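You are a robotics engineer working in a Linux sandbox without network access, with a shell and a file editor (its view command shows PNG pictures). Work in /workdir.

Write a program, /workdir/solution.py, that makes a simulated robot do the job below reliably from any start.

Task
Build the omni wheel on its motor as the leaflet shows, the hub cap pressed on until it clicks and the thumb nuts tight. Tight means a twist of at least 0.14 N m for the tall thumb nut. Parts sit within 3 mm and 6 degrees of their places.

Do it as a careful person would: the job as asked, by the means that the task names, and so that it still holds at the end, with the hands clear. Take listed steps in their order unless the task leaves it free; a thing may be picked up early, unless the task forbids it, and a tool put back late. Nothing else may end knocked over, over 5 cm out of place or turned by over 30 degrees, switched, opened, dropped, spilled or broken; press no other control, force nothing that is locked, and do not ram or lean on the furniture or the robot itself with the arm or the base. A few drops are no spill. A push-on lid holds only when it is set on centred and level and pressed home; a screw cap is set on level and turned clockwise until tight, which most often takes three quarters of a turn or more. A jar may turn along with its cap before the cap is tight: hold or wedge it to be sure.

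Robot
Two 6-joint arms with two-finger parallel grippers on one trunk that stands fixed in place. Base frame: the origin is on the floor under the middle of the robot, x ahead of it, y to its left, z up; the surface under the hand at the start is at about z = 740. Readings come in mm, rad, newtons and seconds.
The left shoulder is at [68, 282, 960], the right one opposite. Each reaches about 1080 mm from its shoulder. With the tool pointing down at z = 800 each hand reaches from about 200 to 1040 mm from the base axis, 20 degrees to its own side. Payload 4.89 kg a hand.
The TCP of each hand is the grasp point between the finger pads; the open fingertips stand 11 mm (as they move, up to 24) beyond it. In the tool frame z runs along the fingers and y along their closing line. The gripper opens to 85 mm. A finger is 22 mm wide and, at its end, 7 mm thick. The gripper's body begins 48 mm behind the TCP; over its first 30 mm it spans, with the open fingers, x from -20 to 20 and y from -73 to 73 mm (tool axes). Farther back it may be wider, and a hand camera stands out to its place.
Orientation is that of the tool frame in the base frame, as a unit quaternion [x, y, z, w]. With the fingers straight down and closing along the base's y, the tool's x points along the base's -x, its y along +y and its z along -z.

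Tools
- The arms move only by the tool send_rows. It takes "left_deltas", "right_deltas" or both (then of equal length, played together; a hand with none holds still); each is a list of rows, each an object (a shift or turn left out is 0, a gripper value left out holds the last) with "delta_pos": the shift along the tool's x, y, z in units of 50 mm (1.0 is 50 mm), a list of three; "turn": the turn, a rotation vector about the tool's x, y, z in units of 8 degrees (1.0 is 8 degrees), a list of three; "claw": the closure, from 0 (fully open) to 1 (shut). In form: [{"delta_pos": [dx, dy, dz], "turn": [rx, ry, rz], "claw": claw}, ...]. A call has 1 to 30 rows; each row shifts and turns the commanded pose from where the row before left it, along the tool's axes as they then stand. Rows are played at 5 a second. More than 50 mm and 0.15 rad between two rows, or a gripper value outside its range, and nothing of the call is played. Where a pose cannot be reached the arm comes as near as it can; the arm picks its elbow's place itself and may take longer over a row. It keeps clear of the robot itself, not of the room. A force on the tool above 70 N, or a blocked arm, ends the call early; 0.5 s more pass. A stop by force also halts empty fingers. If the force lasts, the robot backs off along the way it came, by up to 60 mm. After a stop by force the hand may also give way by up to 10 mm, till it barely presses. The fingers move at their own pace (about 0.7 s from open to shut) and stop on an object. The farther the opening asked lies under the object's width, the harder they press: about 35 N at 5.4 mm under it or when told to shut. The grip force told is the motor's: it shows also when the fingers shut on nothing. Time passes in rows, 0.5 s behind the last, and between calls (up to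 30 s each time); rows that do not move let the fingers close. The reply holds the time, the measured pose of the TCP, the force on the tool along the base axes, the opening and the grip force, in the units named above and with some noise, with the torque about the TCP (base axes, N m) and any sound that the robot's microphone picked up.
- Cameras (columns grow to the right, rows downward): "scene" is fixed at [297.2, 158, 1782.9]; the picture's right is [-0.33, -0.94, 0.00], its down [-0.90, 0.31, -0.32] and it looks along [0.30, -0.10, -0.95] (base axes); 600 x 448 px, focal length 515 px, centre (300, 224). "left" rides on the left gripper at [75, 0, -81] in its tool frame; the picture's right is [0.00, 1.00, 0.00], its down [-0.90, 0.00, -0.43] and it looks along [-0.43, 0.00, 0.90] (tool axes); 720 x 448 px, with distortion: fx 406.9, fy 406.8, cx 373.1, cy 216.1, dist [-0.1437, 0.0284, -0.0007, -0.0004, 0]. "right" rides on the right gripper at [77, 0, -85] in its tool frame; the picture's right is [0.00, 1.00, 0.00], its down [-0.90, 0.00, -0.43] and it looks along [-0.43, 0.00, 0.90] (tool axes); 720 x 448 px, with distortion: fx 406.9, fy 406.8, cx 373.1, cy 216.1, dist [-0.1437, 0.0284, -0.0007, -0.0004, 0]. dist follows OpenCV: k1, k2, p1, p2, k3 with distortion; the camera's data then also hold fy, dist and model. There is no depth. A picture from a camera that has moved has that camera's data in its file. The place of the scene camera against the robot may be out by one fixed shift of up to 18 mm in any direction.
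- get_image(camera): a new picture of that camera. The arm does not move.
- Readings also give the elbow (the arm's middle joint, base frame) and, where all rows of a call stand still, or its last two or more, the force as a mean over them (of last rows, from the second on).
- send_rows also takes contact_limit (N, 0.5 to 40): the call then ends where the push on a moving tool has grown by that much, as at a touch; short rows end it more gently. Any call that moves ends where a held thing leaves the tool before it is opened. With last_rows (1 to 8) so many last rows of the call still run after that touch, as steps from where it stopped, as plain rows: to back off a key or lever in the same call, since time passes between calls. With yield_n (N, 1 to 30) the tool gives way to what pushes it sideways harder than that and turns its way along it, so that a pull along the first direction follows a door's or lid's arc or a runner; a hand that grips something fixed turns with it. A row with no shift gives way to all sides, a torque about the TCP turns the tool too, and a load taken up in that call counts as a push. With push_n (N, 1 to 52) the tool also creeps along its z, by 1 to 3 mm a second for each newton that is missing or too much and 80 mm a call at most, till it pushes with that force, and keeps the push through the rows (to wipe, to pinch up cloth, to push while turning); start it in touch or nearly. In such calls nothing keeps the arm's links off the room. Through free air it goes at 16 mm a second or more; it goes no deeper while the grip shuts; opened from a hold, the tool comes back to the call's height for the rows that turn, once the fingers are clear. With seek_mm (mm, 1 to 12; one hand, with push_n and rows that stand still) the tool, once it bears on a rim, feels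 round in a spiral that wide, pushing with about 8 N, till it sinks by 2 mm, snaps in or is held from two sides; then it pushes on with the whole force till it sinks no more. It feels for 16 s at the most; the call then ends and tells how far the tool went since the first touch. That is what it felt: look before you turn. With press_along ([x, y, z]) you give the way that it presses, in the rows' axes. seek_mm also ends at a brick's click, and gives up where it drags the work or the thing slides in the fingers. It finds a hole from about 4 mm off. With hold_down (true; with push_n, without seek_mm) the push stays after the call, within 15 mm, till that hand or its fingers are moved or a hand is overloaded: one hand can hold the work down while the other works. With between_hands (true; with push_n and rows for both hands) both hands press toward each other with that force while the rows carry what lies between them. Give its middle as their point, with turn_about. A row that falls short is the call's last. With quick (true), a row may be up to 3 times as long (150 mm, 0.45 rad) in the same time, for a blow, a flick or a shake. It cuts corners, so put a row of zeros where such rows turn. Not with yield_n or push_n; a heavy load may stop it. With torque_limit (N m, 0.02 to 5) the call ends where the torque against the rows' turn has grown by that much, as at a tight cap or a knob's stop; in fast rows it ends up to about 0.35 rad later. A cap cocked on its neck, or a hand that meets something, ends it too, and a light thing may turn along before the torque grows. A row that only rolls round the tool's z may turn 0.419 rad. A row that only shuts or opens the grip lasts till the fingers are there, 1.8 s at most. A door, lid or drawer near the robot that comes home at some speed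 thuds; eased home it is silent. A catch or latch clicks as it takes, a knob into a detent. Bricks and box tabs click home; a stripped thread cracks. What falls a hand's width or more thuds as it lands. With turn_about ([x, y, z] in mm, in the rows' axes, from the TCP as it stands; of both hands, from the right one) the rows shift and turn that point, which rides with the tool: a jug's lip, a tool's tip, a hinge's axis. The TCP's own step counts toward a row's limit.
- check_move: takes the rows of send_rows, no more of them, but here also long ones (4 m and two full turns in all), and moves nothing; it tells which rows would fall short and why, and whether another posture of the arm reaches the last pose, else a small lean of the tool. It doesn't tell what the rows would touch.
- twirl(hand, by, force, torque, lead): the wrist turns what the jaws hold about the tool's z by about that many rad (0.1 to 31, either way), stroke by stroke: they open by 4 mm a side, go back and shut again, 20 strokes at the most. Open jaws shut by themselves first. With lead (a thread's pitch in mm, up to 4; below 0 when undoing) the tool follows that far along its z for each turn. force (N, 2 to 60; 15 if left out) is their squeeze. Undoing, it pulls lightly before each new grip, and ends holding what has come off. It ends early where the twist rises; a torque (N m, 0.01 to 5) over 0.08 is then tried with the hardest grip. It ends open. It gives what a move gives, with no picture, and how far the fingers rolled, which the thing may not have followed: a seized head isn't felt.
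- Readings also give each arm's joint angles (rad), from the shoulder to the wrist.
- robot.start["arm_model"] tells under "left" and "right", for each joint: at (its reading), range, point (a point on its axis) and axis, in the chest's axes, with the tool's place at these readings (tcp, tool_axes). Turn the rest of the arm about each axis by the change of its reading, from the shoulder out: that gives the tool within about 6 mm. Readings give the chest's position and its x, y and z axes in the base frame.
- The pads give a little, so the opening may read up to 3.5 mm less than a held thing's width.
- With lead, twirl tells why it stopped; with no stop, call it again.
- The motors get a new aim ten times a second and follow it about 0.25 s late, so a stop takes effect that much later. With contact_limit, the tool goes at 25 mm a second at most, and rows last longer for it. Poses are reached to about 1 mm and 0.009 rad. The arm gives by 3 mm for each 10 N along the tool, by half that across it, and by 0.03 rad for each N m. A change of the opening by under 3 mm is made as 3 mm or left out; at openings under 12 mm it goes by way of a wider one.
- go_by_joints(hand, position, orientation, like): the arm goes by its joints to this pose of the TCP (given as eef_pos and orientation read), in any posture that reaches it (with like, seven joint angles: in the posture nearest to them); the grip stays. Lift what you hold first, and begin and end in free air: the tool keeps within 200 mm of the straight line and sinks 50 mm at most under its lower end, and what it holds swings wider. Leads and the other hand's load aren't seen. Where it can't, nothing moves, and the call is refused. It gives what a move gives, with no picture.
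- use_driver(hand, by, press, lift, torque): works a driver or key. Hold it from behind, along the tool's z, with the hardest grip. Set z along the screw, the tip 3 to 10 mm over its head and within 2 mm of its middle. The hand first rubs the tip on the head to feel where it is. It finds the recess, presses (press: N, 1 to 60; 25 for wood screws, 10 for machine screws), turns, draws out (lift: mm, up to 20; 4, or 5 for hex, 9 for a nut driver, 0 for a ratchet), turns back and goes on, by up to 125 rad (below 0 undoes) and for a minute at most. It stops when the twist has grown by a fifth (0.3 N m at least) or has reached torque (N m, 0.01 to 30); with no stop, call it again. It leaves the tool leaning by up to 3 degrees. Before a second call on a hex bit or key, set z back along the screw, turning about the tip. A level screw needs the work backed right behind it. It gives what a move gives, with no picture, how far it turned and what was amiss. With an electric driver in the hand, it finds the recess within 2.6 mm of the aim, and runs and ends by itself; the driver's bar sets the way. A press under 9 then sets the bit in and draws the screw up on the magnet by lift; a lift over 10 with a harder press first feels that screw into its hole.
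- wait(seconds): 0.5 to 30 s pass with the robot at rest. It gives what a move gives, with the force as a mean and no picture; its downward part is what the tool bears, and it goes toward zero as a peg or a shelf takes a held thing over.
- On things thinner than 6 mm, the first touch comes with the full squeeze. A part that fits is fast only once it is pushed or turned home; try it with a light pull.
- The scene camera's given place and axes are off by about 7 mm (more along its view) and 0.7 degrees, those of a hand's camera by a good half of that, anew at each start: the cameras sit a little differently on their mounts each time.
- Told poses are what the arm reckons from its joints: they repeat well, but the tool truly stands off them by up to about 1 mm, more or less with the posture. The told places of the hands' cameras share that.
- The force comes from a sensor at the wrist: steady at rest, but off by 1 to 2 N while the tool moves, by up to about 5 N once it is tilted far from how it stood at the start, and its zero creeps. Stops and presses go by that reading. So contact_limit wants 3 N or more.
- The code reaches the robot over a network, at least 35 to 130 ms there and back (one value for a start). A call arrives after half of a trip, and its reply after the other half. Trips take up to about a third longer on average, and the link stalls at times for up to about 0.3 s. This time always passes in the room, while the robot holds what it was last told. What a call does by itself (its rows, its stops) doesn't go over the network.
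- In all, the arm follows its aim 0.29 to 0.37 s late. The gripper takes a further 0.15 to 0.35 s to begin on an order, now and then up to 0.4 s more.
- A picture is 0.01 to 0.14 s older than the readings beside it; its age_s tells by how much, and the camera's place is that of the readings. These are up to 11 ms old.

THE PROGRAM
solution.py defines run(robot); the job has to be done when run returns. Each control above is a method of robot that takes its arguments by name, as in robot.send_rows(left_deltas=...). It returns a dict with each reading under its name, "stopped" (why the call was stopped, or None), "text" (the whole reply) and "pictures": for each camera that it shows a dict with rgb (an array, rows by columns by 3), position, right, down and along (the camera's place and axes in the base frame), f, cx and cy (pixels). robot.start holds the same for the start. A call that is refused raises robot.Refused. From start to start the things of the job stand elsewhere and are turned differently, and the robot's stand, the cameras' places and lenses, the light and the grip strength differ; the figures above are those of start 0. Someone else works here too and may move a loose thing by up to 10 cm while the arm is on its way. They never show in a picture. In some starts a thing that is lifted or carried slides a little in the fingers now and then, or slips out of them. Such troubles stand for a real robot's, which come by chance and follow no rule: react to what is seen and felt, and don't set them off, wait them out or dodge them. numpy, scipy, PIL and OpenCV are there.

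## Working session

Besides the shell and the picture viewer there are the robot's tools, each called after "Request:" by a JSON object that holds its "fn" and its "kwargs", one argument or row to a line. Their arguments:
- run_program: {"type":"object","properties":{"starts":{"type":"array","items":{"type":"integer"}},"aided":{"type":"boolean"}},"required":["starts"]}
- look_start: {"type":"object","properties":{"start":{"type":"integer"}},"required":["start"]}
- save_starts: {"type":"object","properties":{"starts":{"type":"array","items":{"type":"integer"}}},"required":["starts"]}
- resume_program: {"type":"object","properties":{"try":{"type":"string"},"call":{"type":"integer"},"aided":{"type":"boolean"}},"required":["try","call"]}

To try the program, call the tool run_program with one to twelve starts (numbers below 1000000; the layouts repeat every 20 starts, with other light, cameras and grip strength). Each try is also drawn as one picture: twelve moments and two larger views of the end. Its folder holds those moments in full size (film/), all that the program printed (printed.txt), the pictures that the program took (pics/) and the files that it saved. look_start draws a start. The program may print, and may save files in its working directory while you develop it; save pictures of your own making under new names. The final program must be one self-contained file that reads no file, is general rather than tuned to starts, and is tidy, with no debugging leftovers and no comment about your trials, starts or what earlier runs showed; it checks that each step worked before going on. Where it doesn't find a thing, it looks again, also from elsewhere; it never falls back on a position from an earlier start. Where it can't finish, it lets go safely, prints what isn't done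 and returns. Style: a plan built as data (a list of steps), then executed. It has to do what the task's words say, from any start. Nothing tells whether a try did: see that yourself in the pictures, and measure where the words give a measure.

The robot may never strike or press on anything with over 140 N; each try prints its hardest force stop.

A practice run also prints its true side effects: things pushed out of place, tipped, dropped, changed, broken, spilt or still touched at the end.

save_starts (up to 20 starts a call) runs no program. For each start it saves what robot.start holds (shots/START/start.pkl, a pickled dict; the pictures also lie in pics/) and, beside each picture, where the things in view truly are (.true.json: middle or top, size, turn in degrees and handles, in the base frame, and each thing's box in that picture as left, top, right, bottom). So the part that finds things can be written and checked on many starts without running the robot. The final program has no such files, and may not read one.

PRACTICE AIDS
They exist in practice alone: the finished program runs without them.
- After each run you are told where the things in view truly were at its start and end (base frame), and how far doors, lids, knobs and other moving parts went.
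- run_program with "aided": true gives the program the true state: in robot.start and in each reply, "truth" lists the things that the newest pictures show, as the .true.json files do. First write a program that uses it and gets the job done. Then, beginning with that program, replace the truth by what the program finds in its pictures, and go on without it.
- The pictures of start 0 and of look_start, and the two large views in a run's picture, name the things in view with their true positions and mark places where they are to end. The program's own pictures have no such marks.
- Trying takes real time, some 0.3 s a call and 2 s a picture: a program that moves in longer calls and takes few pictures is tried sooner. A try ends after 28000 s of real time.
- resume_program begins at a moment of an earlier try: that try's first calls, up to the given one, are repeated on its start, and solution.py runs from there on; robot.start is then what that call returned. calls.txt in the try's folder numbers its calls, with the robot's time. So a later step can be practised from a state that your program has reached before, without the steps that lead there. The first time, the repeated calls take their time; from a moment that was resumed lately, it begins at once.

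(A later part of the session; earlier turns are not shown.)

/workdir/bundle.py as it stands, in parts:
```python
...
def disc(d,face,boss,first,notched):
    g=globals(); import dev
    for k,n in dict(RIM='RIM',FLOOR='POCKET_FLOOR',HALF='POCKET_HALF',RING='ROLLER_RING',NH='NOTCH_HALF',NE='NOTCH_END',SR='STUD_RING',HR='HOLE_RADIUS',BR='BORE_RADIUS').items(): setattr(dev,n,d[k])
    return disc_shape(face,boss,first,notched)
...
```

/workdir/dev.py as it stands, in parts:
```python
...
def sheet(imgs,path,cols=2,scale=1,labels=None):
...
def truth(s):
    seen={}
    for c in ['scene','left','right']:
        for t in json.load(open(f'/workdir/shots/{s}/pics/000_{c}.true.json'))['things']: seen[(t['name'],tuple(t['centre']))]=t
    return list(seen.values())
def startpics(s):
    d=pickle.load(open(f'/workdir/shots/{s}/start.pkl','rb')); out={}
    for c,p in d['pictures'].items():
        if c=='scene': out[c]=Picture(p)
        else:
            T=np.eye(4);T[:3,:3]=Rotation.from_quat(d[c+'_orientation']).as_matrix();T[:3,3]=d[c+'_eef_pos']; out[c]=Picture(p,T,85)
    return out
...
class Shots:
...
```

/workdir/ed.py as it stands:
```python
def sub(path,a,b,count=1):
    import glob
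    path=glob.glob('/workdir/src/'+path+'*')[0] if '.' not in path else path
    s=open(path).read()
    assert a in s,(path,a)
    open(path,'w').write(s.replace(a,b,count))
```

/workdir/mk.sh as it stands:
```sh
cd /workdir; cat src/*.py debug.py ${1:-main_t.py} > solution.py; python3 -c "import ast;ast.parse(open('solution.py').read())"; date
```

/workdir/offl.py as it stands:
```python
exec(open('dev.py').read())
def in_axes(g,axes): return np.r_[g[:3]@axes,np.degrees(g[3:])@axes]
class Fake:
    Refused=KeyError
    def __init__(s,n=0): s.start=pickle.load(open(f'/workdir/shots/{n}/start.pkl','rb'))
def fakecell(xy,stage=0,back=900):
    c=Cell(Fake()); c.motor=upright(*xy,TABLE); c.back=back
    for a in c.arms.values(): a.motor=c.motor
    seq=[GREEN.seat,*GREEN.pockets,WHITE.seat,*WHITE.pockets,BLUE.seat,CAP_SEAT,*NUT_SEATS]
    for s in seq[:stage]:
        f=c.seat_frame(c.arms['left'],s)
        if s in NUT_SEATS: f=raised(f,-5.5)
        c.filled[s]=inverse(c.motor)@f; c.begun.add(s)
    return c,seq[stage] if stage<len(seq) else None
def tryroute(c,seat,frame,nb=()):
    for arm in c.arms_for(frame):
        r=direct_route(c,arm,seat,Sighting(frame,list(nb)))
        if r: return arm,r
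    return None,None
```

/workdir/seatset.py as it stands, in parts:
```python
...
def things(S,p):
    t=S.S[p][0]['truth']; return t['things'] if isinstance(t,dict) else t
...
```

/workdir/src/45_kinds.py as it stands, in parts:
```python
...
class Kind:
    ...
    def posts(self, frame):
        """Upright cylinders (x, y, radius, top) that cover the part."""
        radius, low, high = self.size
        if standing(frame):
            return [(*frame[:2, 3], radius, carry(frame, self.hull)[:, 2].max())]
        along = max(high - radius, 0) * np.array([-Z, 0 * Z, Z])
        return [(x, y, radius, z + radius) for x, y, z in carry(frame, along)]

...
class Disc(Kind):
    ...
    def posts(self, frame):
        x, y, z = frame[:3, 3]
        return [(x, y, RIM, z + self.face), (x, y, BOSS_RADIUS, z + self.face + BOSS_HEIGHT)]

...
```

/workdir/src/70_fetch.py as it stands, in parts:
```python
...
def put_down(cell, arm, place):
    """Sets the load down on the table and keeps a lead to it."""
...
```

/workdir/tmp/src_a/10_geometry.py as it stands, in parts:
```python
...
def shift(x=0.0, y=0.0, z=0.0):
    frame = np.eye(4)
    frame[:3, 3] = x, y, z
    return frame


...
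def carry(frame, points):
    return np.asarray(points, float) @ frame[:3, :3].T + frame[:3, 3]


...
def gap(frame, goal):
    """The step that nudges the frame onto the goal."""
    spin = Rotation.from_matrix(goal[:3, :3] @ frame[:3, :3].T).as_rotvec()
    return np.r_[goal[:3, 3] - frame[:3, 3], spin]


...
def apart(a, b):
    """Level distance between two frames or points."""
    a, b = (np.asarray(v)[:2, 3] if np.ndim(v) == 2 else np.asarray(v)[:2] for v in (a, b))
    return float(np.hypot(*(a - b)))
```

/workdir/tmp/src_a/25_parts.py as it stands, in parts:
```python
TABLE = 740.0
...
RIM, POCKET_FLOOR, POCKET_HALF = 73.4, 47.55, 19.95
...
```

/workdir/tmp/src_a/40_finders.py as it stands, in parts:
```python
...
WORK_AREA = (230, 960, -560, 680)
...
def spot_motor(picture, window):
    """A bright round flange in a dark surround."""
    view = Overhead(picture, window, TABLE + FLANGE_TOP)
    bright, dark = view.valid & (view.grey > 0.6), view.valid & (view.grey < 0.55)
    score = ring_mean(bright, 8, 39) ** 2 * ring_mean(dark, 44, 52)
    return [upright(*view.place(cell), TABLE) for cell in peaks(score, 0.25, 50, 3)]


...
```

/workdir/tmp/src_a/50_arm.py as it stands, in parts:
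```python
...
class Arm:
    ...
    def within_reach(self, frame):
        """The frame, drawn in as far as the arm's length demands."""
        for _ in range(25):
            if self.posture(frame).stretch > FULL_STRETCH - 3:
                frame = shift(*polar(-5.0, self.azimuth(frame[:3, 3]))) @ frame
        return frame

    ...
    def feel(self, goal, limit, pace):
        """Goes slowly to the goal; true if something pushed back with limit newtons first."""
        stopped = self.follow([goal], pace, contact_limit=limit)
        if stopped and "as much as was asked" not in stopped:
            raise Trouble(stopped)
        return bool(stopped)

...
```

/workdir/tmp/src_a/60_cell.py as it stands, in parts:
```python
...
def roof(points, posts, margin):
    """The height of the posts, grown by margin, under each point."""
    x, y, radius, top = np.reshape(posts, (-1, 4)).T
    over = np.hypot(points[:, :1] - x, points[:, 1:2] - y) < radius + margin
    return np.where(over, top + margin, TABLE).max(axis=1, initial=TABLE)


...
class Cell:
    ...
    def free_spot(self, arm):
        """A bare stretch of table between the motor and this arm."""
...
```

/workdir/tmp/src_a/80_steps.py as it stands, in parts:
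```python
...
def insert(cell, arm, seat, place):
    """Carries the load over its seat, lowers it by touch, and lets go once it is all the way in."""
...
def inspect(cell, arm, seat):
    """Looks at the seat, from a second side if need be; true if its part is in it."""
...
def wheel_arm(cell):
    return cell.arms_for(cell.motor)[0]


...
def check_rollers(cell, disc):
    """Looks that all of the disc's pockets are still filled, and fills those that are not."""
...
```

```bash
cd /workdir && cp tmp/src_a/*.py src/ && rm -r tmp/src_a && PYTHONPATH=. python3 - <<'EOF'
from ed import sub
sub('80','''        cell.begun.add(seat)
        if arm.feel(''','''        if arm.feel(''')
sub('80','''    arm, place = fetch(cell, seat)
    insert(cell, arm, seat, place)
''','''    try:
        arm, place = fetch(cell, seat)
        insert(cell, arm, seat, place)
    finally:
        cell.begun.add(seat)  # a part that slips may also fall into its seat
''')
sub('80','''    if disc.seat in cell.begun and inspect(cell, wheel_arm(cell), disc.seat):
        return
    if not any(lead.astray for lead in cell.leads[disc]) or disc.seat in cell.begun:
        check_rollers(cell, lower)
''','''    in_the_way = any(lead.astray and apart(lead.point, cell.motor) < 2 * RIM for lead in cell.leads[disc])
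    if not in_the_way:
        check_rollers(cell, lower)
''')
sub('70','''    back = 32 * Z if (hand[:, 2] > roof(hand, cell.posts(), 2)).all() else -50 * route.grasp[:3, 2]
''','''    back = 32 * Z
    if (hand[:, 2] <= roof(hand, cell.posts(), 2)).any():
        back = gap(route.grasp, arm.within_reach(route.grasp @ shift(z=-50)))[:3]
''')
sub('70','''def fetch(cell, seat):''','''def put_back(cell, arm):
    """Sets the load down where it was taken or, if that was on the wheel, on a bare spot."""
    place = arm.load.origin
    part = place @ arm.load.held
    underside = np.r_[part[:2, 3], carry(part, arm.load.kind.hull)[:, 2].min()]
    if part[2, 3] > TABLE + 30:
        place = shift(*cell.free_spot(arm) - underside) @ place
    put_down(cell, arm, place)


def fetch(cell, seat):''')
sub('90','put_down(cell, arm, load.origin)','put_back(cell, arm)')
EOF
grep -h -B4 "slipped" runs/01[47]_start*/log.txt runs/015*/log.txt 2>/dev/null | grep -v "^--" | cut -c1-200 | grep "gripped\|slipped\|route\|in hand\|settled" ; grep -h -A3 "slipped" runs/01[47]_start*/log.txt 2>/dev/null| grep "examine" | cut -c1-160
python3 - <<'EOF'
exec(open('/workdir/dev.py').read())
import os
for s in sorted(int(x) for x in os.listdir('shots'))[:20]:
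    T=truth(s); m=[t for t in T if 'motor' in t['name']]
    d=[t for t in T if t['name']=='wheel disc']
    print(s,[t['name'] for t in m][:1],sorted(round(apart(np.array(t['centre']),np.array(m[0]['centre']))) for t in d) if m else None)
EOF
```

```text
[c168 p34 t339] route 0.89 grasp [ 778.82  -11.37  791.44 -179.97   -0.04 -169.54] place [605.14  -9.43 854.69 180.    -0.   179.99] lean 0.05 0.0
[c173 p34 t349] gripped 36.0 23.3 [ 1.  -0.3 -0.5]
[c175 p34 t352] !! TROUBLE lay the white disc the white disc slipped
[c29 p12 t79] route 0.58 grasp [ 763.92  363.03  781.39 -179.91   -0.06 -165.55] place [ 605.53  139.08  827.26 -180.     -0.01 -179.82] lean 0.11 0.01
[c34 p12 t88] gripped 36.0 36.9 [-0.6  0.7  0.7]
[c36 p12 t93] !! TROUBLE lay the green disc the green disc slipped
[c308 p59 t592] route 3.19 grasp [568.84 413.08 783.84 179.94   0.   -79.5 ] place [ 636.85   85.17  853.32 -179.97    0.1   120.21] lean 0.06 0.1
[c313 p59 t604] gripped 38.1 36.9 [0.7 0.7 0.7]
[c315 p59 t607] !! TROUBLE lay upper roller 6 the roller slipped
[c320 p60 t615] route 3.16 grasp [578.8  332.84 783.85 179.91   0.   -90.06] place [ 636.85   85.17  853.32 -179.97    0.1   120.21] lean 0.09 0.1
[c325 p60 t628] gripped 38.1 36.8 [0.1 0.  0.7]
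[c327 p60 t632] !! TROUBLE lay upper roller 6 the roller slipped
[c180 p35 t359] examine white disc [765.41 -11.09 740.  ] True [(([779.2, -12.7, 740. ]), 1.0)]
[c41 p13 t100] examine green disc [606.02 139.65 869.74] True []
[c43 p14 t104] examine green disc [719. 386. 740.] False []
[c47 p16 t112] examine green disc [613. 204. 740.] False []
[c320 p60 t615] examine roller [585.64 329.87 740.  ] True [(([578.8, 332.8, 757.8]), 0.95)]
[c332 p61 t640] examine roller [598.01 251.88 740.  ] True [(([585.2, 226. , 753. ]), 0.91)]
0 [] None
1 [] None
2 [] None
3 [] None
4 [] None
5 [] None
6 [] None
7 [] None
8 [] None
9 [] None
10 [] None
11 [] None
12 [] None
13 [] None
14 [] None
15 [] None
16 [] None
17 [] None
18 [] None
19 [] None
```

```bash
cd /workdir && python3 - <<'EOF'
exec(open('/workdir/dev.py').read())
import os
for s in range(20):
    pic=startpics(s)['scene']; m=spot_motor(pic,WORK_AREA)[0]
    T=truth(s); d={tuple(t['centre']) for t in T if t['name']=='wheel disc'}
    print(s,m[:2,3],sorted(round(apart(np.array(t),m)) for t in d),end=' | ')
EOF
echo; sed -n '/^def fill/,/^def set_cap/p' src/80_steps.py; sh mk.sh main_drop.py
```

```text
0 [605.  33.] [168, 254, 271] | 1 [551. 129.] [167, 248, 271] | 2 [561.  85.] [179, 274, 310] | 3 [563. 136.] [168, 284, 416] | 4 [717.  56.] [170, 244, 302] | 5 [607.  49.] [175, 260, 278] | 6 [671.  87.] [168, 225, 278] | 7 [607.  32.] [181, 250, 311] | 8 [553.  13.] [188, 232, 297] | 9 [623.  44.] [145, 227, 285] | 10 [ 489. -424.] [510, 742, 966] | 11 [622. -16.] [157, 250, 283] | 12 [612. 164.] [164, 251, 251] | 13 [626.  40.] [142, 226, 240] | 14 [713. 527.] [294, 475, 687] | 15 [ 511. -383.] [463, 620, 799] | 16 [603.  51.] [185, 293, 324] | 17 [665.  82.] [181, 248, 293] | 18 [543.  93.] [193, 222, 270] | 19 [ 556.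 -106.] [271, 384, 583] | 
def fill(cell, seat):
    """Puts a part into the seat, unless one is found there."""
    if seat in cell.begun and inspect(cell, wheel_arm(cell), seat):
        return
    cell.begun.discard(seat)
    try:
        arm, place = fetch(cell, seat)
        insert(cell, arm, seat, place)
    finally:
        cell.begun.add(seat)  # a part that slips may also fall into its seat
    if not inspect(cell, arm, seat):
        cell.leads[seat.kind].insert(0, Lead(cell.seat_frame(arm, seat)[:3, 3], True))
        raise Trouble(f"the {seat.kind.name} does not sit right")


def check_rollers(cell, disc):
    """Looks that all of the disc's pockets are still filled, and fills those that are not."""
    arm = wheel_arm(cell)
    point = cell.seat_frame(arm, disc.seat)[:3, 3] + disc.face * Z
    picture = cell.view(arm, point, arm.azimuth(point), 230, 15)
    for seat in [seat for seat in disc.pockets if not shows_seated(cell, arm, seat, picture)]:
        fill(cell, seat)


def cover(cell, disc, lower):
    """Lays a disc on the rollers of the lower one, once these are all in place."""
    in_the_way = any(lead.astray and apart(lead.point, cell.motor) < 2 * RIM for lead in cell.leads[disc])
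    if not in_the_way:
        check_rollers(cell, lower)
    fill(cell, disc.seat)


def set_cap(cell):
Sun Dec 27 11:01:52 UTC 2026
```

Request:
{"fn": "run_program", "kwargs": {
  "starts": [84,85,89,100],
  "aided": true
}}

```text
start 84: the program ran to its end; ended at 2277 s after 995 calls; force stops 0; side effects: none; picture: runs/021_start84/film.png
truly, at the start (base frame, mm): wheel disc middle [772.0, 294.0, 753.0], turned -94.0 degrees; wheel disc middle [882.0, 15.0, 758.0], turned -94.0 degrees; wheel disc middle [845.0, -218.0, 750.0], turned -96.0 degrees; wheel roller middle [563.0, 314.0, 758.0], turned 63.0 degrees; wheel roller middle [537.0, 264.0, 758.0], turned 63.0 degrees; wheel roller middle [511.0, 213.0, 758.0], turned 63.0 degrees; wheel roller middle [638.0, 275.0, 758.0], turned 63.0 degrees; wheel roller middle [611.0, 225.0, 758.0], turned 63.0 degrees; wheel roller middle [585.0, 174.0, 758.0], turned 63.0 degrees; wheel roller middle [621.0, -73.0, 758.0], turned 73.0 degrees; wheel roller middle [604.0, -127.0, 758.0], turned 73.0 degrees; wheel roller middle [588.0, -182.0, 758.0], turned 73.0 degrees; wheel roller middle [701.0, -97.0, 758.0], turned 73.0 degrees; wheel roller middle [685.0, -152.0, 758.0], turned 73.0 degrees; wheel roller middle [668.0, -206.0, 758.0], turned 73.0 degrees; hub cap middle [475.0, -133.0, 747.0], turned 119.0 degrees
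truly, at the end (base frame, mm): wheel disc middle [705.0, 40.0, 799.0], turned -90.0 degrees; wheel disc middle [705.0, 40.0, 821.0], turned 150.0 degrees; wheel disc middle [705.0, 40.0, 841.0], turned -90.0 degrees; wheel roller middle [674.0, 94.0, 827.0], turned -60.0 degrees; wheel roller middle [736.0, 93.0, 827.0], turned 60.0 degrees; wheel roller middle [767.0, 40.0, 827.0], turned 0.0 degrees; wheel roller middle [736.0, -14.0, 827.0], turned -60.0 degrees; wheel roller middle [674.0, -14.0, 827.0], turned 60.0 degrees; wheel roller middle [643.0, 40.0, 827.0], turned 180.0 degrees; wheel roller middle [651.0, 9.0, 800.0], turned 30.0 degrees; wheel roller middle [705.0, -23.0, 800.0], turned 90.0 degrees; wheel roller middle [652.0, 71.0, 800.0], turned 150.0 degrees; hub cap middle [508.0, -4.0, 752.0], turned 90.0 degrees; tall thumb nut middle [740.0, 40.0, 865.0], turned 176.0 degrees; tall thumb nut middle [688.0, 10.0, 865.0], turned -78.0 degrees; tall thumb nut middle [688.0, 70.0, 865.0], turned 108.0 degrees
lay the green disc: the green disc slipped
lay lower roller 2: the roller slipped
lay lower roller 3: the roller slipped
lay the white disc: the white disc slipped
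lay the white disc: the white disc slipped
lay the white disc: the white disc slipped
lay upper roller 1: the roller slipped
lay upper roller 2: the roller slipped
lay upper roller 3: the roller slipped
lay upper roller 5: the roller slipped
lay the blue disc: the blue disc slipped
set the hub cap on: the hub cap slipped
set the hub cap on: no hub cap to be had
set the hub cap on: no hub cap to be had
set the hub cap on: no hub cap to be had
[c800 p217 t1784] GAVE UP set the hub cap on
set thumb nut 1 on: the thumb nut slipped
set thumb nut 2 on: the fingers did not get hold of the thumb nut
set thumb nut 2 on: the thumb nut slipped
set thumb nut 3 on: the thumb nut slipped
set thumb nut 3 on: the fingers did not get hold of the thumb nut
[c995 p259 t2277] ALL DONE
real time 3939 cpu 416

start 85: the program ran to its end; ended at 2486 s after 1033 calls; force stops 0; side effects: none; picture: runs/021_start85/film.png
truly, at the start (base frame, mm): wheel disc middle [788.0, 260.0, 753.0], turned -87.0 degrees; wheel disc middle [781.0, 35.0, 758.0], turned -99.0 degrees; wheel disc middle [779.0, -146.0, 750.0], turned -90.0 degrees; wheel roller middle [480.0, 299.0, 758.0], turned 120.0 degrees; wheel roller middle [509.0, 250.0, 758.0], turned 120.0 degrees; wheel roller middle [537.0, 200.0, 758.0], turned 120.0 degrees; wheel roller middle [553.0, 341.0, 758.0], turned 120.0 degrees; wheel roller middle [581.0, 291.0, 758.0], turned 120.0 degrees; wheel roller middle [610.0, 242.0, 758.0], turned 120.0 degrees; wheel roller middle [561.0, -118.0, 758.0], turned 89.0 degrees; wheel roller middle [560.0, -175.0, 758.0], turned 89.0 degrees; wheel roller middle [559.0, -232.0, 758.0], turned 89.0 degrees; wheel roller middle [645.0, -120.0, 758.0], turned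 89.0 degrees; wheel roller middle [644.0, -177.0, 758.0], turned 89.0 degrees; wheel roller middle [643.0, -234.0, 758.0], turned 89.0 degrees; hub cap middle [454.0, -224.0, 747.0], turned -96.0 degrees
truly, at the end (base frame, mm): wheel disc middle [605.0, 40.0, 799.0], turned -90.0 degrees; wheel disc middle [605.0, 40.0, 821.0], turned -90.0 degrees; wheel disc middle [605.0, 40.0, 841.0], turned -90.0 degrees; wheel roller middle [544.0, 40.0, 827.0], turned 0.0 degrees; wheel roller middle [636.0, 94.0, 827.0], turned 60.0 degrees; wheel roller middle [561.0, 113.0, 765.0], turned -150.0 degrees; wheel roller middle [575.0, 94.0, 827.0], turned 120.0 degrees; wheel roller middle [667.0, 40.0, 827.0], turned 180.0 degrees; wheel roller middle [574.0, -14.0, 827.0], turned -120.0 degrees; wheel roller middle [552.0, 9.0, 800.0], turned 29.0 degrees; wheel roller middle [606.0, 102.0, 800.0], turned 89.0 degrees; wheel roller middle [551.0, 71.0, 800.0], turned -30.0 degrees; hub cap middle [605.0, 40.0, 860.0], turned -121.0 degrees; tall thumb nut middle [587.0, 70.0, 865.0], turned 55.0 degrees; tall thumb nut middle [640.0, 40.0, 865.0], turned -138.0 degrees; tall thumb nut middle [588.0, 10.0, 865.0], turned -33.0 degrees
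lay the green disc: the green disc slipped
lay lower roller 2: the roller slipped
lay lower roller 4: the roller slipped
lay lower roller 5: the roller slipped
lay lower roller 5: the roller is not to be seen in the fingers
lay lower roller 6: the roller slipped
lay the white disc: the white disc slipped
lay the white disc: the white disc slipped
lay upper roller 2: the roller slipped
lay upper roller 4: the roller slipped
lay upper roller 5: the roller slipped
lay upper roller 6: no roller to be had
lay upper roller 6: no roller to be had
lay upper roller 6: no roller to be had
lay upper roller 6: no roller to be had
[c745 p218 t1774] GAVE UP lay upper roller 6
lay the blue disc: the blue disc slipped
set the hub cap on: the hub cap slipped
set thumb nut 1 on: the thumb nut slipped
set thumb nut 2 on: the thumb nut slipped
set thumb nut 3 on: the thumb nut slipped
[c1033 p281 t2486] ALL DONE
real time 4155 cpu 440

start 89: the program ran to its end; ended at 404 s after 176 calls; force stops 0; side effects: none; picture: runs/021_start89/film.png
truly, at the start (base frame, mm): wheel disc middle [745.0, 302.0, 753.0], turned -83.0 degrees; wheel disc middle [768.0, 38.0, 758.0], turned -96.0 degrees; wheel disc middle [761.0, -136.0, 750.0], turned -88.0 degrees; wheel roller middle [491.0, 303.0, 758.0], turned 99.0 degrees; wheel roller middle [500.0, 246.0, 758.0], turned 99.0 degrees; wheel roller middle [509.0, 190.0, 758.0], turned 99.0 degrees; wheel roller middle [574.0, 316.0, 758.0], turned 99.0 degrees; wheel roller middle [583.0, 260.0, 758.0], turned 99.0 degrees; wheel roller middle [592.0, 203.0, 758.0], turned 99.0 degrees; wheel roller middle [557.0, -76.0, 758.0], turned 86.0 degrees; wheel roller middle [553.0, -133.0, 758.0], turned 86.0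 degrees; wheel roller middle [548.0, -190.0, 758.0], turned 86.0 degrees; wheel roller middle [640.0, -82.0, 758.0], turned 86.0 degrees; wheel roller middle [636.0, -139.0, 758.0], turned 86.0 degrees; wheel roller middle [632.0, -196.0, 758.0], turned 86.0 degrees; hub cap middle [705.0, -244.0, 747.0], turned -129.0 degrees
truly, at the end (base frame, mm): wheel disc middle [629.0, 90.0, 808.0], turned -78.0 degrees; wheel disc middle [768.0, 38.0, 758.0], turned -96.0 degrees; wheel disc middle [761.0, -136.0, 750.0], turned -88.0 degrees; wheel roller middle [491.0, 303.0, 758.0], turned 99.0 degrees; wheel roller middle [500.0, 246.0, 758.0], turned 99.0 degrees; wheel roller middle [509.0, 190.0, 758.0], turned 99.0 degrees; wheel roller middle [574.0, 316.0, 758.0], turned 99.0 degrees; wheel roller middle [583.0, 260.0, 758.0], turned 99.0 degrees; wheel roller middle [592.0, 203.0, 758.0], turned 99.0 degrees; wheel roller middle [557.0, -76.0, 758.0], turned 86.0 degrees; wheel roller middle [553.0, -133.0, 758.0], turned 86.0 degrees; wheel roller middle [548.0, -190.0, 758.0], turned 86.0 degrees; wheel roller middle [640.0, -82.0, 758.0], turned 86.0 degrees; wheel roller middle [636.0, -139.0, 758.0], turned 86.0 degrees; wheel roller middle [632.0, -196.0, 758.0], turned 86.0 degrees; hub cap middle [705.0, -244.0, 747.0], turned -129.0 degrees
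lay the green disc: the green disc slipped
lay the green disc: no green disc to be had
lay the green disc: no green disc to be had
lay the green disc: no green disc to be had
[c175 p77 t399] GAVE UP lay the green disc
real time 685 cpu 57

start 100: the program ran to its end; ended at 1714 s after 784 calls; force stops 0; side effects: none; picture: runs/021_start100/film.png
truly, at the start (base frame, mm): wheel disc middle [720.0, 260.0, 753.0], turned -74.0 degrees; wheel disc middle [771.0, 60.0, 758.0], turned -170.0 degrees; wheel disc middle [793.0, -162.0, 750.0], turned 180.0 degrees; wheel roller middle [420.0, 277.0, 758.0], turned 124.0 degrees; wheel roller middle [452.0, 229.0, 758.0], turned 124.0 degrees; wheel roller middle [484.0, 182.0, 758.0], turned 124.0 degrees; wheel roller middle [490.0, 324.0, 758.0], turned 124.0 degrees; wheel roller middle [522.0, 277.0, 758.0], turned 124.0 degrees; wheel roller middle [554.0, 229.0, 758.0], turned 124.0 degrees; wheel roller middle [566.0, -119.0, 758.0], turned 87.0 degrees; wheel roller middle [564.0, -176.0, 758.0], turned 87.0 degrees; wheel roller middle [561.0, -233.0, 758.0], turned 87.0 degrees; wheel roller middle [650.0, -122.0, 758.0], turned 87.0 degrees; wheel roller middle [647.0, -179.0, 758.0], turned 87.0 degrees; wheel roller middle [645.0, -236.0, 758.0], turned 87.0 degrees; hub cap middle [776.0, -325.0, 747.0], turned 1.0 degrees
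truly, at the end (base frame, mm): wheel disc middle [604.0, 37.0, 799.0], turned -89.0 degrees; wheel disc middle [604.0, 37.0, 821.0], turned 151.0 degrees; wheel disc middle [604.0, 37.0, 841.0], turned 151.0 degrees; wheel roller middle [542.0, 35.0, 827.0], turned -179.0 degrees; wheel roller middle [636.0, -16.0, 827.0], turned -59.0 degrees; wheel roller middle [666.0, 38.0, 827.0], turned -179.0 degrees; wheel roller middle [574.0, -18.0, 827.0], turned -119.0 degrees; wheel roller middle [572.0, 89.0, 827.0], turned 121.0 degrees; wheel roller middle [634.0, 91.0, 827.0], turned -119.0 degrees; wheel roller middle [551.0, 4.0, 800.0], turned -149.0 degrees; wheel roller middle [602.0, 99.0, 800.0], turned 91.0 degrees; wheel roller middle [605.0, -25.0, 800.0], turned -89.0 degrees; wheel roller middle [549.0, 66.0, 800.0], turned -29.0 degrees; hub cap middle [604.0, 37.0, 860.0], turned 29.0 degrees; tall thumb nut middle [365.0, 134.0, 756.0], turned -147.0 degrees; tall thumb nut middle [639.0, 38.0, 865.0], turned 148.0 degrees
lay the green disc: the green disc slipped
lay lower roller 4: the roller slipped
lay lower roller 5: the roller slipped
lay the white disc: the white disc slipped
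lay upper roller 1: the roller slipped
lay upper roller 2: the roller slipped
lay upper roller 6: the roller slipped
lay the blue disc: the blue disc slipped
set the hub cap on: the hub cap slipped
set thumb nut 1 on: the thumb nut slipped
set thumb nut 2 on: the thumb nut slipped
set thumb nut 3 on: the thumb nut slipped
set thumb nut 3 on: the thumb nut does not sit right
set thumb nut 3 on: the thumb nut does not sit right
set thumb nut 3 on: the thumb nut does not go in
[c783 p162 t1710] GAVE UP set thumb nut 3 on
[c784 p162 t1714] ALL DONE
real time 3116 cpu 211
```

```bash
cd /workdir; sed -n '/DROP hub cap/,/GAVE UP set the hub/p' runs/021_start84/log.txt | grep -v "sweep" | cut -c1-260 | head -50; echo =====; sed -n '/DROP green/,$p' runs/021_start89/log.txt | grep -v sweep | cut -c1-200 | head -12; echo ====;  sed -n '/next: set thumb nut 3/,$p' runs/021_start100/log.txt | grep -v sweep | cut -c1-240 | head -70
```

```text
[c561 p111 t1106] !! DROP hub cap [-57.23 -43.41 138.44   0.02   0.17  11.51]
[c562 p111 t1109]    >> send_rows heard: thud
[c562 p111 t1109] !! TROUBLE set the hub cap on the hub cap slipped
[c567 p112 t1116] seated hub cap False [ 0.   -0.    1.29] 0.04 0.07
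[c569 p113 t1119] seated hub cap False [ 0.   -0.    1.05] 0.09 0.12
[c571 p114 t1123] examine hub cap [648.15  -4.56 852.53] True [(([607.7,  -6.9, 753.6]), 1.0)]
[c573 p115 t1126] examine hub cap [607.74  -6.88 753.63] True [(([608.1,  -8.1, 748.4]), 0.98)]
[c575 p116 t1130] two views [608.55  -8.21 747.27 179.8   -0.84  -0.12] -13.57 [0.97 0.82] [0.89 0.46]
[c577 p117 t1135] relay to [482.  93. 740.] [0, None, None, None, None, None, None, None, None, None, None, None, None, None]
[c577 p117 t1135] route 4.21 grasp [ 604.26   -8.13  768.1  -179.79   15.84  179.94] place [ 478.54   95.    776.5  -180.     15.    150.  ] lean 15.84 15.0
[c582 p117 t1160] at grasp [-0.96  0.26  0.8 ] [-1.1  0.7  0.7] back [ 0.  0. 32.]
[c583 p117 t1161] gripped 24.0 30.8 [-1.4  0.4  0.5]
[c586 p117 t1170]    >> send_rows stopped in row 19 (left hand): touch
[c591 p118 t1177] examine hub cap [481.12  93.51 756.42] True [(([481.9,  93.3, 746.6]), 0.98)]
[c593 p119 t1183] relay to [509.  -2. 740.] [0, None, None, None, None, None, None, None, None, None, None, None, None, None]
[c593 p119 t1183] route 34.36 grasp [479.51  79.71 766.42 179.93 -44.97  80.05] place [ 489.2    -0.8   774.65 -172.95   44.78 -175.02] lean 44.97 45.22
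[c598 p119 t1202] at grasp [ 0.1  -0.1   0.32] [-1.   2.4  1.5] back [ 0.  0. 32.]
[c599 p119 t1204] gripped 24.0 30.8 [-1.1  2.2  1.3]
[c603 p119 t1217]    >> send_rows stopped in row 18 (left hand): touch
[c608 p120 t1225] examine hub cap [508.72  -2.   760.93] True [(([508.7,  -5. , 750.2]), 0.88)]
[c610 p121 t1228] two views [507.95  -4.34 752.55   4.4   89.51   4.27] -0.13 [0.86 0.71] [0.78 0.66]
[c612 p122 t1234] relay to [471.  99. 740.] [0, None, None, None, None, None, None, None, None, None, None, None, None, None]
[c613 p123 t1234] relay to [ 477. -102.  740.] [0, None, None, None, None, None, None, None, None, None, None, None, None, None]
[c619 p126 t1259] examine hub cap [507.09  -4.35 751.9 ] False [(([509.1,  -5.9, 748.3]), 0.8)]
[c621 p127 t1261] two views [507.72  -4.23 752.8    6.28  89.89   6.16] -0.13 [0.72 0.77] [0.74 0.57]
[c623 p128 t1266] relay to [470.  99. 740.] [0, None, None, None, None, None, None, None, None, None, None, None, None, None]
[c624 p129 t1266] relay to [ 477. -102.  740.] [0, None, None, None, None, None, None, None, None, None, None, None, None, None]
[c631 p132 t1296] examine hub cap [507.97  -3.97 751.9 ] False [(([509.3,  -5.9, 748.9]), 0.87)]
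[c633 p133 t1299] two views [508.14  -4.56 752.52   1.61  89.77   1.34] -0.27 [0.8  0.76] [0.78 0.64]
[c635 p134 t1304] relay to [470.  99. 740.] [0, None, None, None, None, None, None, None, None, None, None, None, None, None]
[c636 p135 t1304] relay to [ 476. -102.  740.] [0, None, None, None, None, None, None, None, None, None, None, None, None, None]
[c641 p137 t1330] examine hub cap [507.83  -4.45 751.9 ] False [(([509.5,  -6.2, 747.8]), 0.84)]
[c643 p138 t1333] two views [507.85  -4.35 752.98   0.62  89.7    0.36] -0.25 [0.77 0.72] [0.74 0.55]
[c645 p139 t1338] relay to [471.  99. 740.] [0, None, None, None, None, None, None, None, None, None, None, None, None, None]
[c646 p140 t1338] relay to [ 477. -102.  740.] [0, None, None, None, None, None, None, None, None, None, None, None, None, None]
[c653 p143 t1366] examine hub cap [508.27  -5.74 751.9 ] False [(([508.3,  -4.8, 751.9]), 0.89)]
[c655 p144 t1372] relay to [470.  99. 740.] [0, None, None, None, None, None, None, None, None, None, None, None, None, None]
[c656 p145 t1372] relay to [ 477. -102.  740.] [0, None, None, None, None, None, None, None, None, None, None, None, None, None]
[c672 p153 t1418] examine hub cap [705.39  38.87 785.68] True []
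[c672 p153 t1418] !! TROUBLE set the hub cap on no hub cap to be had
[c674 p154 t1420] seated hub cap False [ 0.  -0.   1.2] 0.14 0.08
[c676 p155 t1424] seated hub cap False [ 0.   -0.    0.84] 0.04 0.07
[c683 p158 t1440] examine hub cap [507.53  -4.04 751.9 ] False [(([509. ,  -5.6, 749.7]), 0.87)]
[c685 p159 t1443] two views [508.14  -4.51 752.63 149.38  89.99 149.06] -0.32 [0.78 0.81] [0.79 0.6 ]
[c687 p160 t1448] relay to [470.  99. 740.] [0, None, None, None, None, None, None, None, None, None, None, None, None, None]
[c688 p161 t1448] relay to [ 476. -102.  740.] [0, None, None, None, None, None, None, None, None, None, None, None, None, None]
[c695 p164 t1477] examine hub cap [507.59  -4.   751.9 ] False [(([509.4,  -6.1, 748.5]), 0.82)]
[c697 p165 t1480] two views [508.21  -4.7  752.2  158.19  89.97 157.84] -0.35 [0.79 0.78] [0.79 0.6 ]
[c699 p166 t1485] relay to [471.  99. 740.] [0, None, None, None, None, None, None, None, None, None, None, None, None, None]
[c700 p167 t1485] relay to [ 476. -102.  740.] [0, None, None, None, None, None, None, None, None, None, None, None, None, None]
=====
[c35 p12 t88] !! DROP green disc [  0.29   0.07 131.34   0.19  -0.12   0.01]
[c36 p12 t92] !! TROUBLE lay the green disc the green disc slipped
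[c41 p13 t99] seated green disc False [ 1.45 -1.52 -3.28] 1.72 0.18
[c43 p14 t102] seated green disc False [ 1.05 -0.73 -1.42] 0.85 0.27
[c45 p15 t105] examine green disc [606.42  39.91 869.68] True []
[c47 p16 t109] examine green disc [705. 275. 740.] False []
[c51 p18 t118] examine green disc [616.  76. 740.] False []
[c53 p19 t121] examine green disc [595.  82. 740.] False []
[c83 p33 t195] examine green disc [616.  76. 740.] True []
[c85 p34 t198] examine green disc [595.  82. 740.] True []
[c87 p35 t201] examine green disc [605.36  40.39 785.38] True []
[c87 p35 t201] !! TROUBLE lay the green disc no green disc to be had
====
[c603 p123 t1306] == next: set thumb nut 3 on
[c611 p126 t1325] examine thumb nut [ 841.92 -300.07  750.  ] False [(([ 841.8, -301.1,  749.2]), 0.74)]
[c613 p127 t1328] two views [ 841.45 -301.18  749.71    0.64   87.34  162.7 ] 162.07 [0.72 0.84] [0.78 0.56]
[c613 p127 t1328] route 33.51 grasp [ 825.95 -296.16  767.97  180.     27.34  162.07] place [ 587.74   -8.39  880.62 -179.99  -60.     90.22] lean 27.34 60.0
[c617 p127 t1336] at grasp [-0.69 -0.3   0.07] [-1.6  2.   0.7] back [ 0.  0. 32.]
[c618 p127 t1338] gripped 20.8 35.3 [-1.2  1.7  0.9]
[c619 p127 t1339] !! DROP thumb nut [-18.59 -30.32 138.24  -0.03   0.07  90.35]
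[c620 p127 t1346] !! TROUBLE set thumb nut 3 on the thumb nut slipped
[c623 p127 t1358]    >> send_rows stopped in row 14 (right hand): touch
[c628 p128 t1370] seated thumb nut False [ 0.04  0.05 -3.39] 2.23 0.16
[c630 p129 t1373] seated thumb nut False [ 0.   -0.   -3.46] 1.99 0.22
[c634 p130 t1385] examine thumb nut [ 841.62 -300.68  749.71] True [(([ 860.2, -304.4,  747.8]), 0.72)]
[c636 p131 t1389] two views [ 859.18 -304.42  749.38   -7.49   87.58  154.73] 162.23 [0.72 0.82] [0.77 0.52]
[c636 p131 t1389] route 33.6 grasp [ 843.58 -299.42  767.56  180.     27.6   162.23] place [ 587.74   -8.39  880.62 -179.99  -60.     90.22] lean 27.6 60.0
[c640 p131 t1399] at grasp [ 0.14 -0.05 -0.54] [-1.   1.6  0.7] back [ 0.  0. 32.]
[c641 p131 t1400] gripped 20.3 34.7 [-1.2  1.4  0.6]
[c644 p132 t1408] in hand 0.74 [-1.45 -0.04 -0.41 -0.1  -0.09 -0.17] width 20.3
[c644 p132 t1408] wheel [ 0.22 -0.42 -0.01  0.   -0.    0.54] 0.31
[c645 p132 t1410] settled [ 0.03  0.03 -0.13]
[c646 p132 t1412]    >> send_rows stopped in row 6 (right hand): touch
[c646 p132 t1412] down [0.23 0.   1.19] [ 2.8 -2.5  2.1] -0.08
[c652 p133 t1425] seated thumb nut False [ 0.01 -0.01 -0.45] 1.3 0.29
[c654 p134 t1429] seated thumb nut False [ 0.02  0.06 -3.35] 1.15 0.15
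[c654 p134 t1429] !! TROUBLE set thumb nut 3 on the thumb nut does not sit right
[c657 p135 t1439] seated thumb nut False [-0.    0.01 -0.35] 0.36 0.18
[c659 p136 t1443] seated thumb nut False [ 0.01  0.   -1.26] 2.36 0.3
[c661 p137 t1447] examine thumb nut [587.68   9.09 863.5 ] True [(([566.2,  19.4, 852. ]), 0.85), (([599.8,   4.3, 794.3]), 0.61)]
[c663 p138 t1463] two views [ 598.61    5.42  795.95 -177.35   77.92   34.19] -148.52 [0.51 0.29] [0.4  0.31]
[c665 p139 t1467] examine thumb nut [599.8    4.32 794.32] True [(([566.2,  19.4, 852.2]), 0.88), (([671.2,  29.5, 860.3]), 0.76)]
[c667 p140 t1480] examine thumb nut [566.2   19.35 852.23] True [(([566.2,  19.6, 852.7]), 0.88), (([658.3,  33.5, 875.3]), 0.81), (([606.4,  -3.7, 731.4]), 0.68), (([ 533.3, -112.8,  864.5]), 0.59)]
[c669 p141 t1494] two views [565.96  19.72 853.2    2.97  87.33 118.98] 116.0 [0.88 0.87] [0.87 0.63]
[c671 p142 t1498] relay to [367. 133. 740.] [36, 35, 33, 33, None, None, 30, 30, 31, 31, 34, 35, 0, None]
[c671 p142 t1498] route 19.61 grasp [ 558.43   15.07  872.05  177.06   24.97 -155.24] place [366.88 135.02 770.72 177.49  -5.   -59.78] lean 25.13 5.59
[c675 p142 t1512] at grasp [-0.49 -0.45 -0.35] [-1.6  0.   0.9] back [ 0.  0. 32.]
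[c676 p142 t1513] gripped 32.0 34.7 [-1.4 -0.2  1.1]
[c679 p142 t1524]    >> send_rows stopped in row 14 (left hand): touch
[c684 p143 t1534] examine thumb nut [367.33 132.43 750.01] True [(([366.4, 133.3, 750. ]), 0.63), (([518.1,   8.6, 783.9]), 0.61)]
[c686 p144 t1540] two views [ 367.89  131.25  749.59    4.16   87.43 -145.99] -150.15 [0.7  0.86] [0.78 0.51]
[c686 p144 t1540] route 29.49 grasp [ 350.75  121.41  766.49 -180.     42.44 -150.15] place [ 588.77   -7.06  884.21 -180.    -45.     89.97] lean 42.44 45.0
[c692 p144 t1555] at grasp [-0.58 -0.11 -0.01] [-1.7 -0.9  1.1] back [ 0.  0. 32.]
[c693 p144 t1556] gripped 20.3 33.7 [-1.9 -0.7  1.1]
[c697 p145 t1566] in hand 0.68 [-0.59 -0.3   0.15 -0.01 -0.06 -0.01] width 20.3
[c697 p145 t1566] wheel [-0.47 -0.63  0.    0.    0.   -0.09] 0.26
[c698 p145 t1568] settled [ 0.05  0.06 -0.44]
[c699 p145 t1570]    >> send_rows stopped in row 6 (left hand): touch
[c699 p145 t1570] down [ 0.26 -0.38  2.25] [-1.5  1.   2.8] -0.03
[c701 p146 t1571] in hand 0.65 [-0.37 -0.29  0.17  0.03 -0.02  0.03] width 20.3
[c701 p146 t1571] wheel [-0.61 -0.65  0.    0.    0.   -0.04] 0.26
[c705 p146 t1576] settled [-0.03  0.19  0.3 ]
[c706 p146 t1578]    >> send_rows stopped in row 5 (left hand): touch
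[c706 p146 t1578] down [0.19 0.29 1.86] [-1.5  1.   2.7] -0.07
[c708 p147 t1580] in hand 0.65 [ 0.25  0.43 -0.09  0.   -0.01  0.  ] width 20.3
[c708 p147 t1580] wheel [-0.45  0.04 -0.01 -0.   -0.    0.48] 0.31
[c709 p147 t1581] settled [-0.06  0.13 -0.08]
[c710 p147 t1583]    >> send_rows stopped in row 6 (left hand): touch
[c710 p147 t1583] down [-0.77 -1.5   0.91] [-2.6 -1.1  1.7] 0.06
[c715 p148 t1592] seated thumb nut False [-0.03 -0.02 -3.7 ] 1.77 0.31
[c717 p149 t1596] seated thumb nut False [-0.12  0.01 -4.04] 2.05 0.43
[c717 p149 t1596] !! TROUBLE set thumb nut 3 on the thumb nut does not sit right
[c719 p150 t1600] seated thumb nut False [ 0.    0.01 -3.74] 1.86 0.31
[c721 p151 t1604] seated thumb nut False [-0.01  0.01 -4.16] 1.97 0.4
[c723 p152 t1608] examine thumb nut [588.77   8.94 863.71] True [(([589.3,   5. , 863.4]), 0.82), (([639.3, -40.2, 745.6]), 0.58)]
[c725 p153 t1623] two views [588.17   5.7  865.34  -0.18  -0.11   0.01] 121.89 [0.79 0.84] [0.82 0.6 ]
[c725 p153 t1623] route 1.83 grasp [ 588.11    5.8   895.72 -179.79   -0.03 -139.99] place [ 588.77    8.94  894.09 -180.     -0.    159.97] lean 0.21 0.0
[c729 p153 t1634] at grasp [-0.31  0.38  0.02] [-0.6 -0.3  0.7] back [ 0.  0. 32.]
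[c730 p153 t1635] gripped 20.8 34.6 [-1.3  0.6  0.8]
[c733 p154 t1640] in hand 0.9 [-0.34 -0.38  0.43 -0.02  0.02  0.  ] width 20.8
[c733 p154 t1640] wheel [-0.84 -0.67  0.    0.   -0.   -0.12] 0.33
[c736 p154 t1645] settled [ 0.29 -0.42 -0.1 ]
[c737 p154 t1646]    >> send_rows stopped in row 6 (left hand): touch
```

```bash
cd /workdir && grep -n "wheel \[\|DROP\|TROUBLE\|^.*motor" runs/021_start100/log.txt | cut -c1-170 | awk 'NR<4 || NR>28' | head -60; python3 - <<'EOF'
exec(open('seatset.py').read())
S=Shots('021_start100'); last=None
for p in range(len(S)):
    th=things(S,p) or []
    g=[(t['centre'],t.get('yaw')) for t in th if t['name']=='wheel disc' and abs(t['centre'][2]-799)<1.5]
    if g and g!=last: print(p,S.S[p][4],g); last=g
print({t['name'] for p in range(len(S)) for t in things(S,p) or []})
EOF
```

```text
1:[c0 p-1 t0] == next: find the motor
2:[c5 p1 t13] motor [609.43  42.7  740.     0.     0.     0.38] shift [9.43 1.7 ] back 873.83 {'green disc': 2, 'white disc': 2, 'blue disc': 2, 'roller': 12, 'hub cap': 
4:[c16 p6 t44] right mount [-2.31 -1.2  -6.59  0.31  0.22 -0.31] motor [605.05  39.47 739.9    0.     0.     0.22] bias [-0.26 -0.56  0.  ] [0.94 0.95 0.8  0.95 0.92]
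223:[c424 p87 t877] !! DROP roller [ 31.74 -53.72 112.44 -48.79  89.84 -18.25]
224:[c425 p87 t883] !! TROUBLE lay upper roller 6 the roller slipped
237:[c441 p90 t914] !! DROP blue disc [ 51.67 -57.56 131.68  -0.03   0.23   8.78]
238:[c442 p90 t918] !! TROUBLE lay the blue disc the blue disc slipped
256:[c485 p98 t1001] !! DROP hub cap [ -1.34   0.16 138.34  -0.07   0.18  30.36]
257:[c486 p98 t1005] !! TROUBLE set the hub cap on the hub cap slipped
266:[c507 p102 t1058] !! DROP thumb nut [-56.68 -51.72 133.45   0.02  34.28  30.44]
267:[c508 p102 t1063] !! TROUBLE set thumb nut 1 on the thumb nut slipped
287:[c555 p114 t1198] wheel [ 0.95 -0.04  0.28 -0.   -0.01  0.08] 0.89
298:[c573 p117 t1234] !! DROP thumb nut [-30.64   0.71 156.36   0.29   7.83 -89.48]
299:[c575 p117 t1244] !! TROUBLE set thumb nut 2 on the thumb nut slipped
308:[c594 p122 t1293] wheel [ 0.32 -0.14  0.02 -0.01  0.    0.05] 0.95
321:[c619 p127 t1339] !! DROP thumb nut [-18.59 -30.32 138.24  -0.03   0.07  90.35]
322:[c620 p127 t1346] !! TROUBLE set thumb nut 3 on the thumb nut slipped
332:[c644 p132 t1408] wheel [ 0.22 -0.42 -0.01  0.   -0.    0.54] 0.31
338:[c654 p134 t1429] !! TROUBLE set thumb nut 3 on the thumb nut does not sit right
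357:[c697 p145 t1566] wheel [-0.47 -0.63  0.    0.    0.   -0.09] 0.26
362:[c701 p146 t1571] wheel [-0.61 -0.65  0.    0.    0.   -0.04] 0.26
367:[c708 p147 t1580] wheel [-0.45  0.04 -0.01 -0.   -0.    0.48] 0.31
373:[c717 p149 t1596] !! TROUBLE set thumb nut 3 on the thumb nut does not sit right
382:[c733 p154 t1640] wheel [-0.84 -0.67  0.    0.   -0.   -0.12] 0.33
387:[c739 p155 t1648] wheel [-0.78 -0.48  0.    0.   -0.   -0.11] 0.32
392:[c749 p156 t1659] wheel [-0.77 -0.38 -0.    0.    0.   -0.16] 0.35
397:[c753 p157 t1664] wheel [-0.9  -0.49 -0.    0.   -0.   -0.04] 0.35
402:[c757 p158 t1669] wheel [-0.96 -0.63 -0.    0.   -0.   -0.11] 0.35
407:[c761 p159 t1674] wheel [-0.93 -0.2  -0.    0.   -0.   -0.32] 0.3
412:[c768 p160 t1682] wheel [-0.8  -0.38 -0.    0.   -0.   -0.14] 0.33
417:[c772 p161 t1687] wheel [-0.7  -0.63 -0.    0.   -0.   -0.07] 0.29
421:[c776 p161 t1693] !! TROUBLE set thumb nut 3 on the thumb nut does not go in
19 66 [([605.0, 40.0, 799.0], -90.0)]
128 628 [([604.0, 37.0, 799.0], -89.0)]
{'hub cap', 'wheel roller', 'roller rack', 'wheel motor', 'wheel disc', 'tall thumb nut'}
```

```bash
cd /workdir && sed -n '316,326p' runs/021_start100/log.txt | cut -c1-220; python3 - <<'EOF'
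exec(open('seatset.py').read())
S=Shots('021_start100')
for p in (122,123,124,125,126,127,128,129,130):
    th=things(S,p) or []
    print(p,[(t['name'][-5:],t['centre'],t.get('yaw')) for t in th if t['name'] in('wheel motor','tall thumb nut')])
sheet([S[p].rgb[::-1,::-1] for p in (123,128,129,132)],'tmp/v.png',cols=2)
print([t for t in things(S,128) if 'motor' in t['name']])
EOF
```

```text
[c611 p126 t1325] examine thumb nut [ 841.92 -300.07  750.  ] False [(([ 841.8, -301.1,  749.2]), 0.74)]
[c613 p127 t1328] two views [ 841.45 -301.18  749.71    0.64   87.34  162.7 ] 162.07 [0.72 0.84] [0.78 0.56]
[c613 p127 t1328] route 33.51 grasp [ 825.95 -296.16  767.97  180.     27.34  162.07] place [ 587.74   -8.39  880.62 -179.99  -60.     90.22] lean 27.34 60.0
[c617 p127 t1336] at grasp [-0.69 -0.3   0.07] [-1.6  2.   0.7] back [ 0.  0. 32.]
[c618 p127 t1338] gripped 20.8 35.3 [-1.2  1.7  0.9]
[c619 p127 t1339] !! DROP thumb nut [-18.59 -30.32 138.24  -0.03   0.07  90.35]
[c620 p127 t1346] !! TROUBLE set thumb nut 3 on the thumb nut slipped
[c623 p127 t1358]    >> send_rows stopped in row 14 (right hand): touch
[c628 p128 t1370] seated thumb nut False [ 0.04  0.05 -3.39] 2.23 0.16
[c630 p129 t1373] seated thumb nut False [ 0.   -0.   -3.46] 1.99 0.22
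[c634 p130 t1385] examine thumb nut [ 841.62 -300.68  749.71] True [(([ 860.2, -304.4,  747.8]), 0.72)]
122 [('b nut', [842.0, -300.0, 750.0], -18.0), ('b nut', [640.0, 40.0, 865.0], 147.0), ('b nut', [588.0, 70.0, 878.0], 69.0), ('motor', [605.0, 40.0, 800.0], -90.0)]
123 [('b nut', [842.0, -300.0, 750.0], -18.0), ('b nut', [640.0, 40.0, 865.0], 147.0), ('b nut', [587.0, 70.0, 865.0], 69.0)]
124 [('b nut', [842.0, -300.0, 750.0], -18.0), ('b nut', [640.0, 40.0, 865.0], 147.0)]
125 [('b nut', [842.0, -300.0, 750.0], -18.0)]
126 [('b nut', [842.0, -300.0, 750.0], -18.0), ('b nut', [640.0, 40.0, 865.0], 147.0), ('b nut', [587.0, 70.0, 865.0], 69.0)]
127 [('b nut', [842.0, -300.0, 750.0], -18.0), ('b nut', [640.0, 40.0, 865.0], 147.0), ('b nut', [587.0, 70.0, 865.0], 69.0)]
128 [('b nut', [859.0, -304.0, 750.0], 59.0), ('b nut', [639.0, 38.0, 865.0], 148.0), ('b nut', [586.0, 67.0, 865.0], 70.0)]
129 [('b nut', [859.0, -304.0, 750.0], 59.0), ('b nut', [639.0, 38.0, 865.0], 148.0), ('b nut', [586.0, 67.0, 865.0], 70.0), ('motor', [604.0, 37.0, 800.0], -89.0)]
130 [('b nut', [859.0, -304.0, 750.0], 59.0), ('b nut', [639.0, 38.0, 865.0], 148.0), ('b nut', [586.0, 67.0, 865.0], 70.0)]
[]
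```

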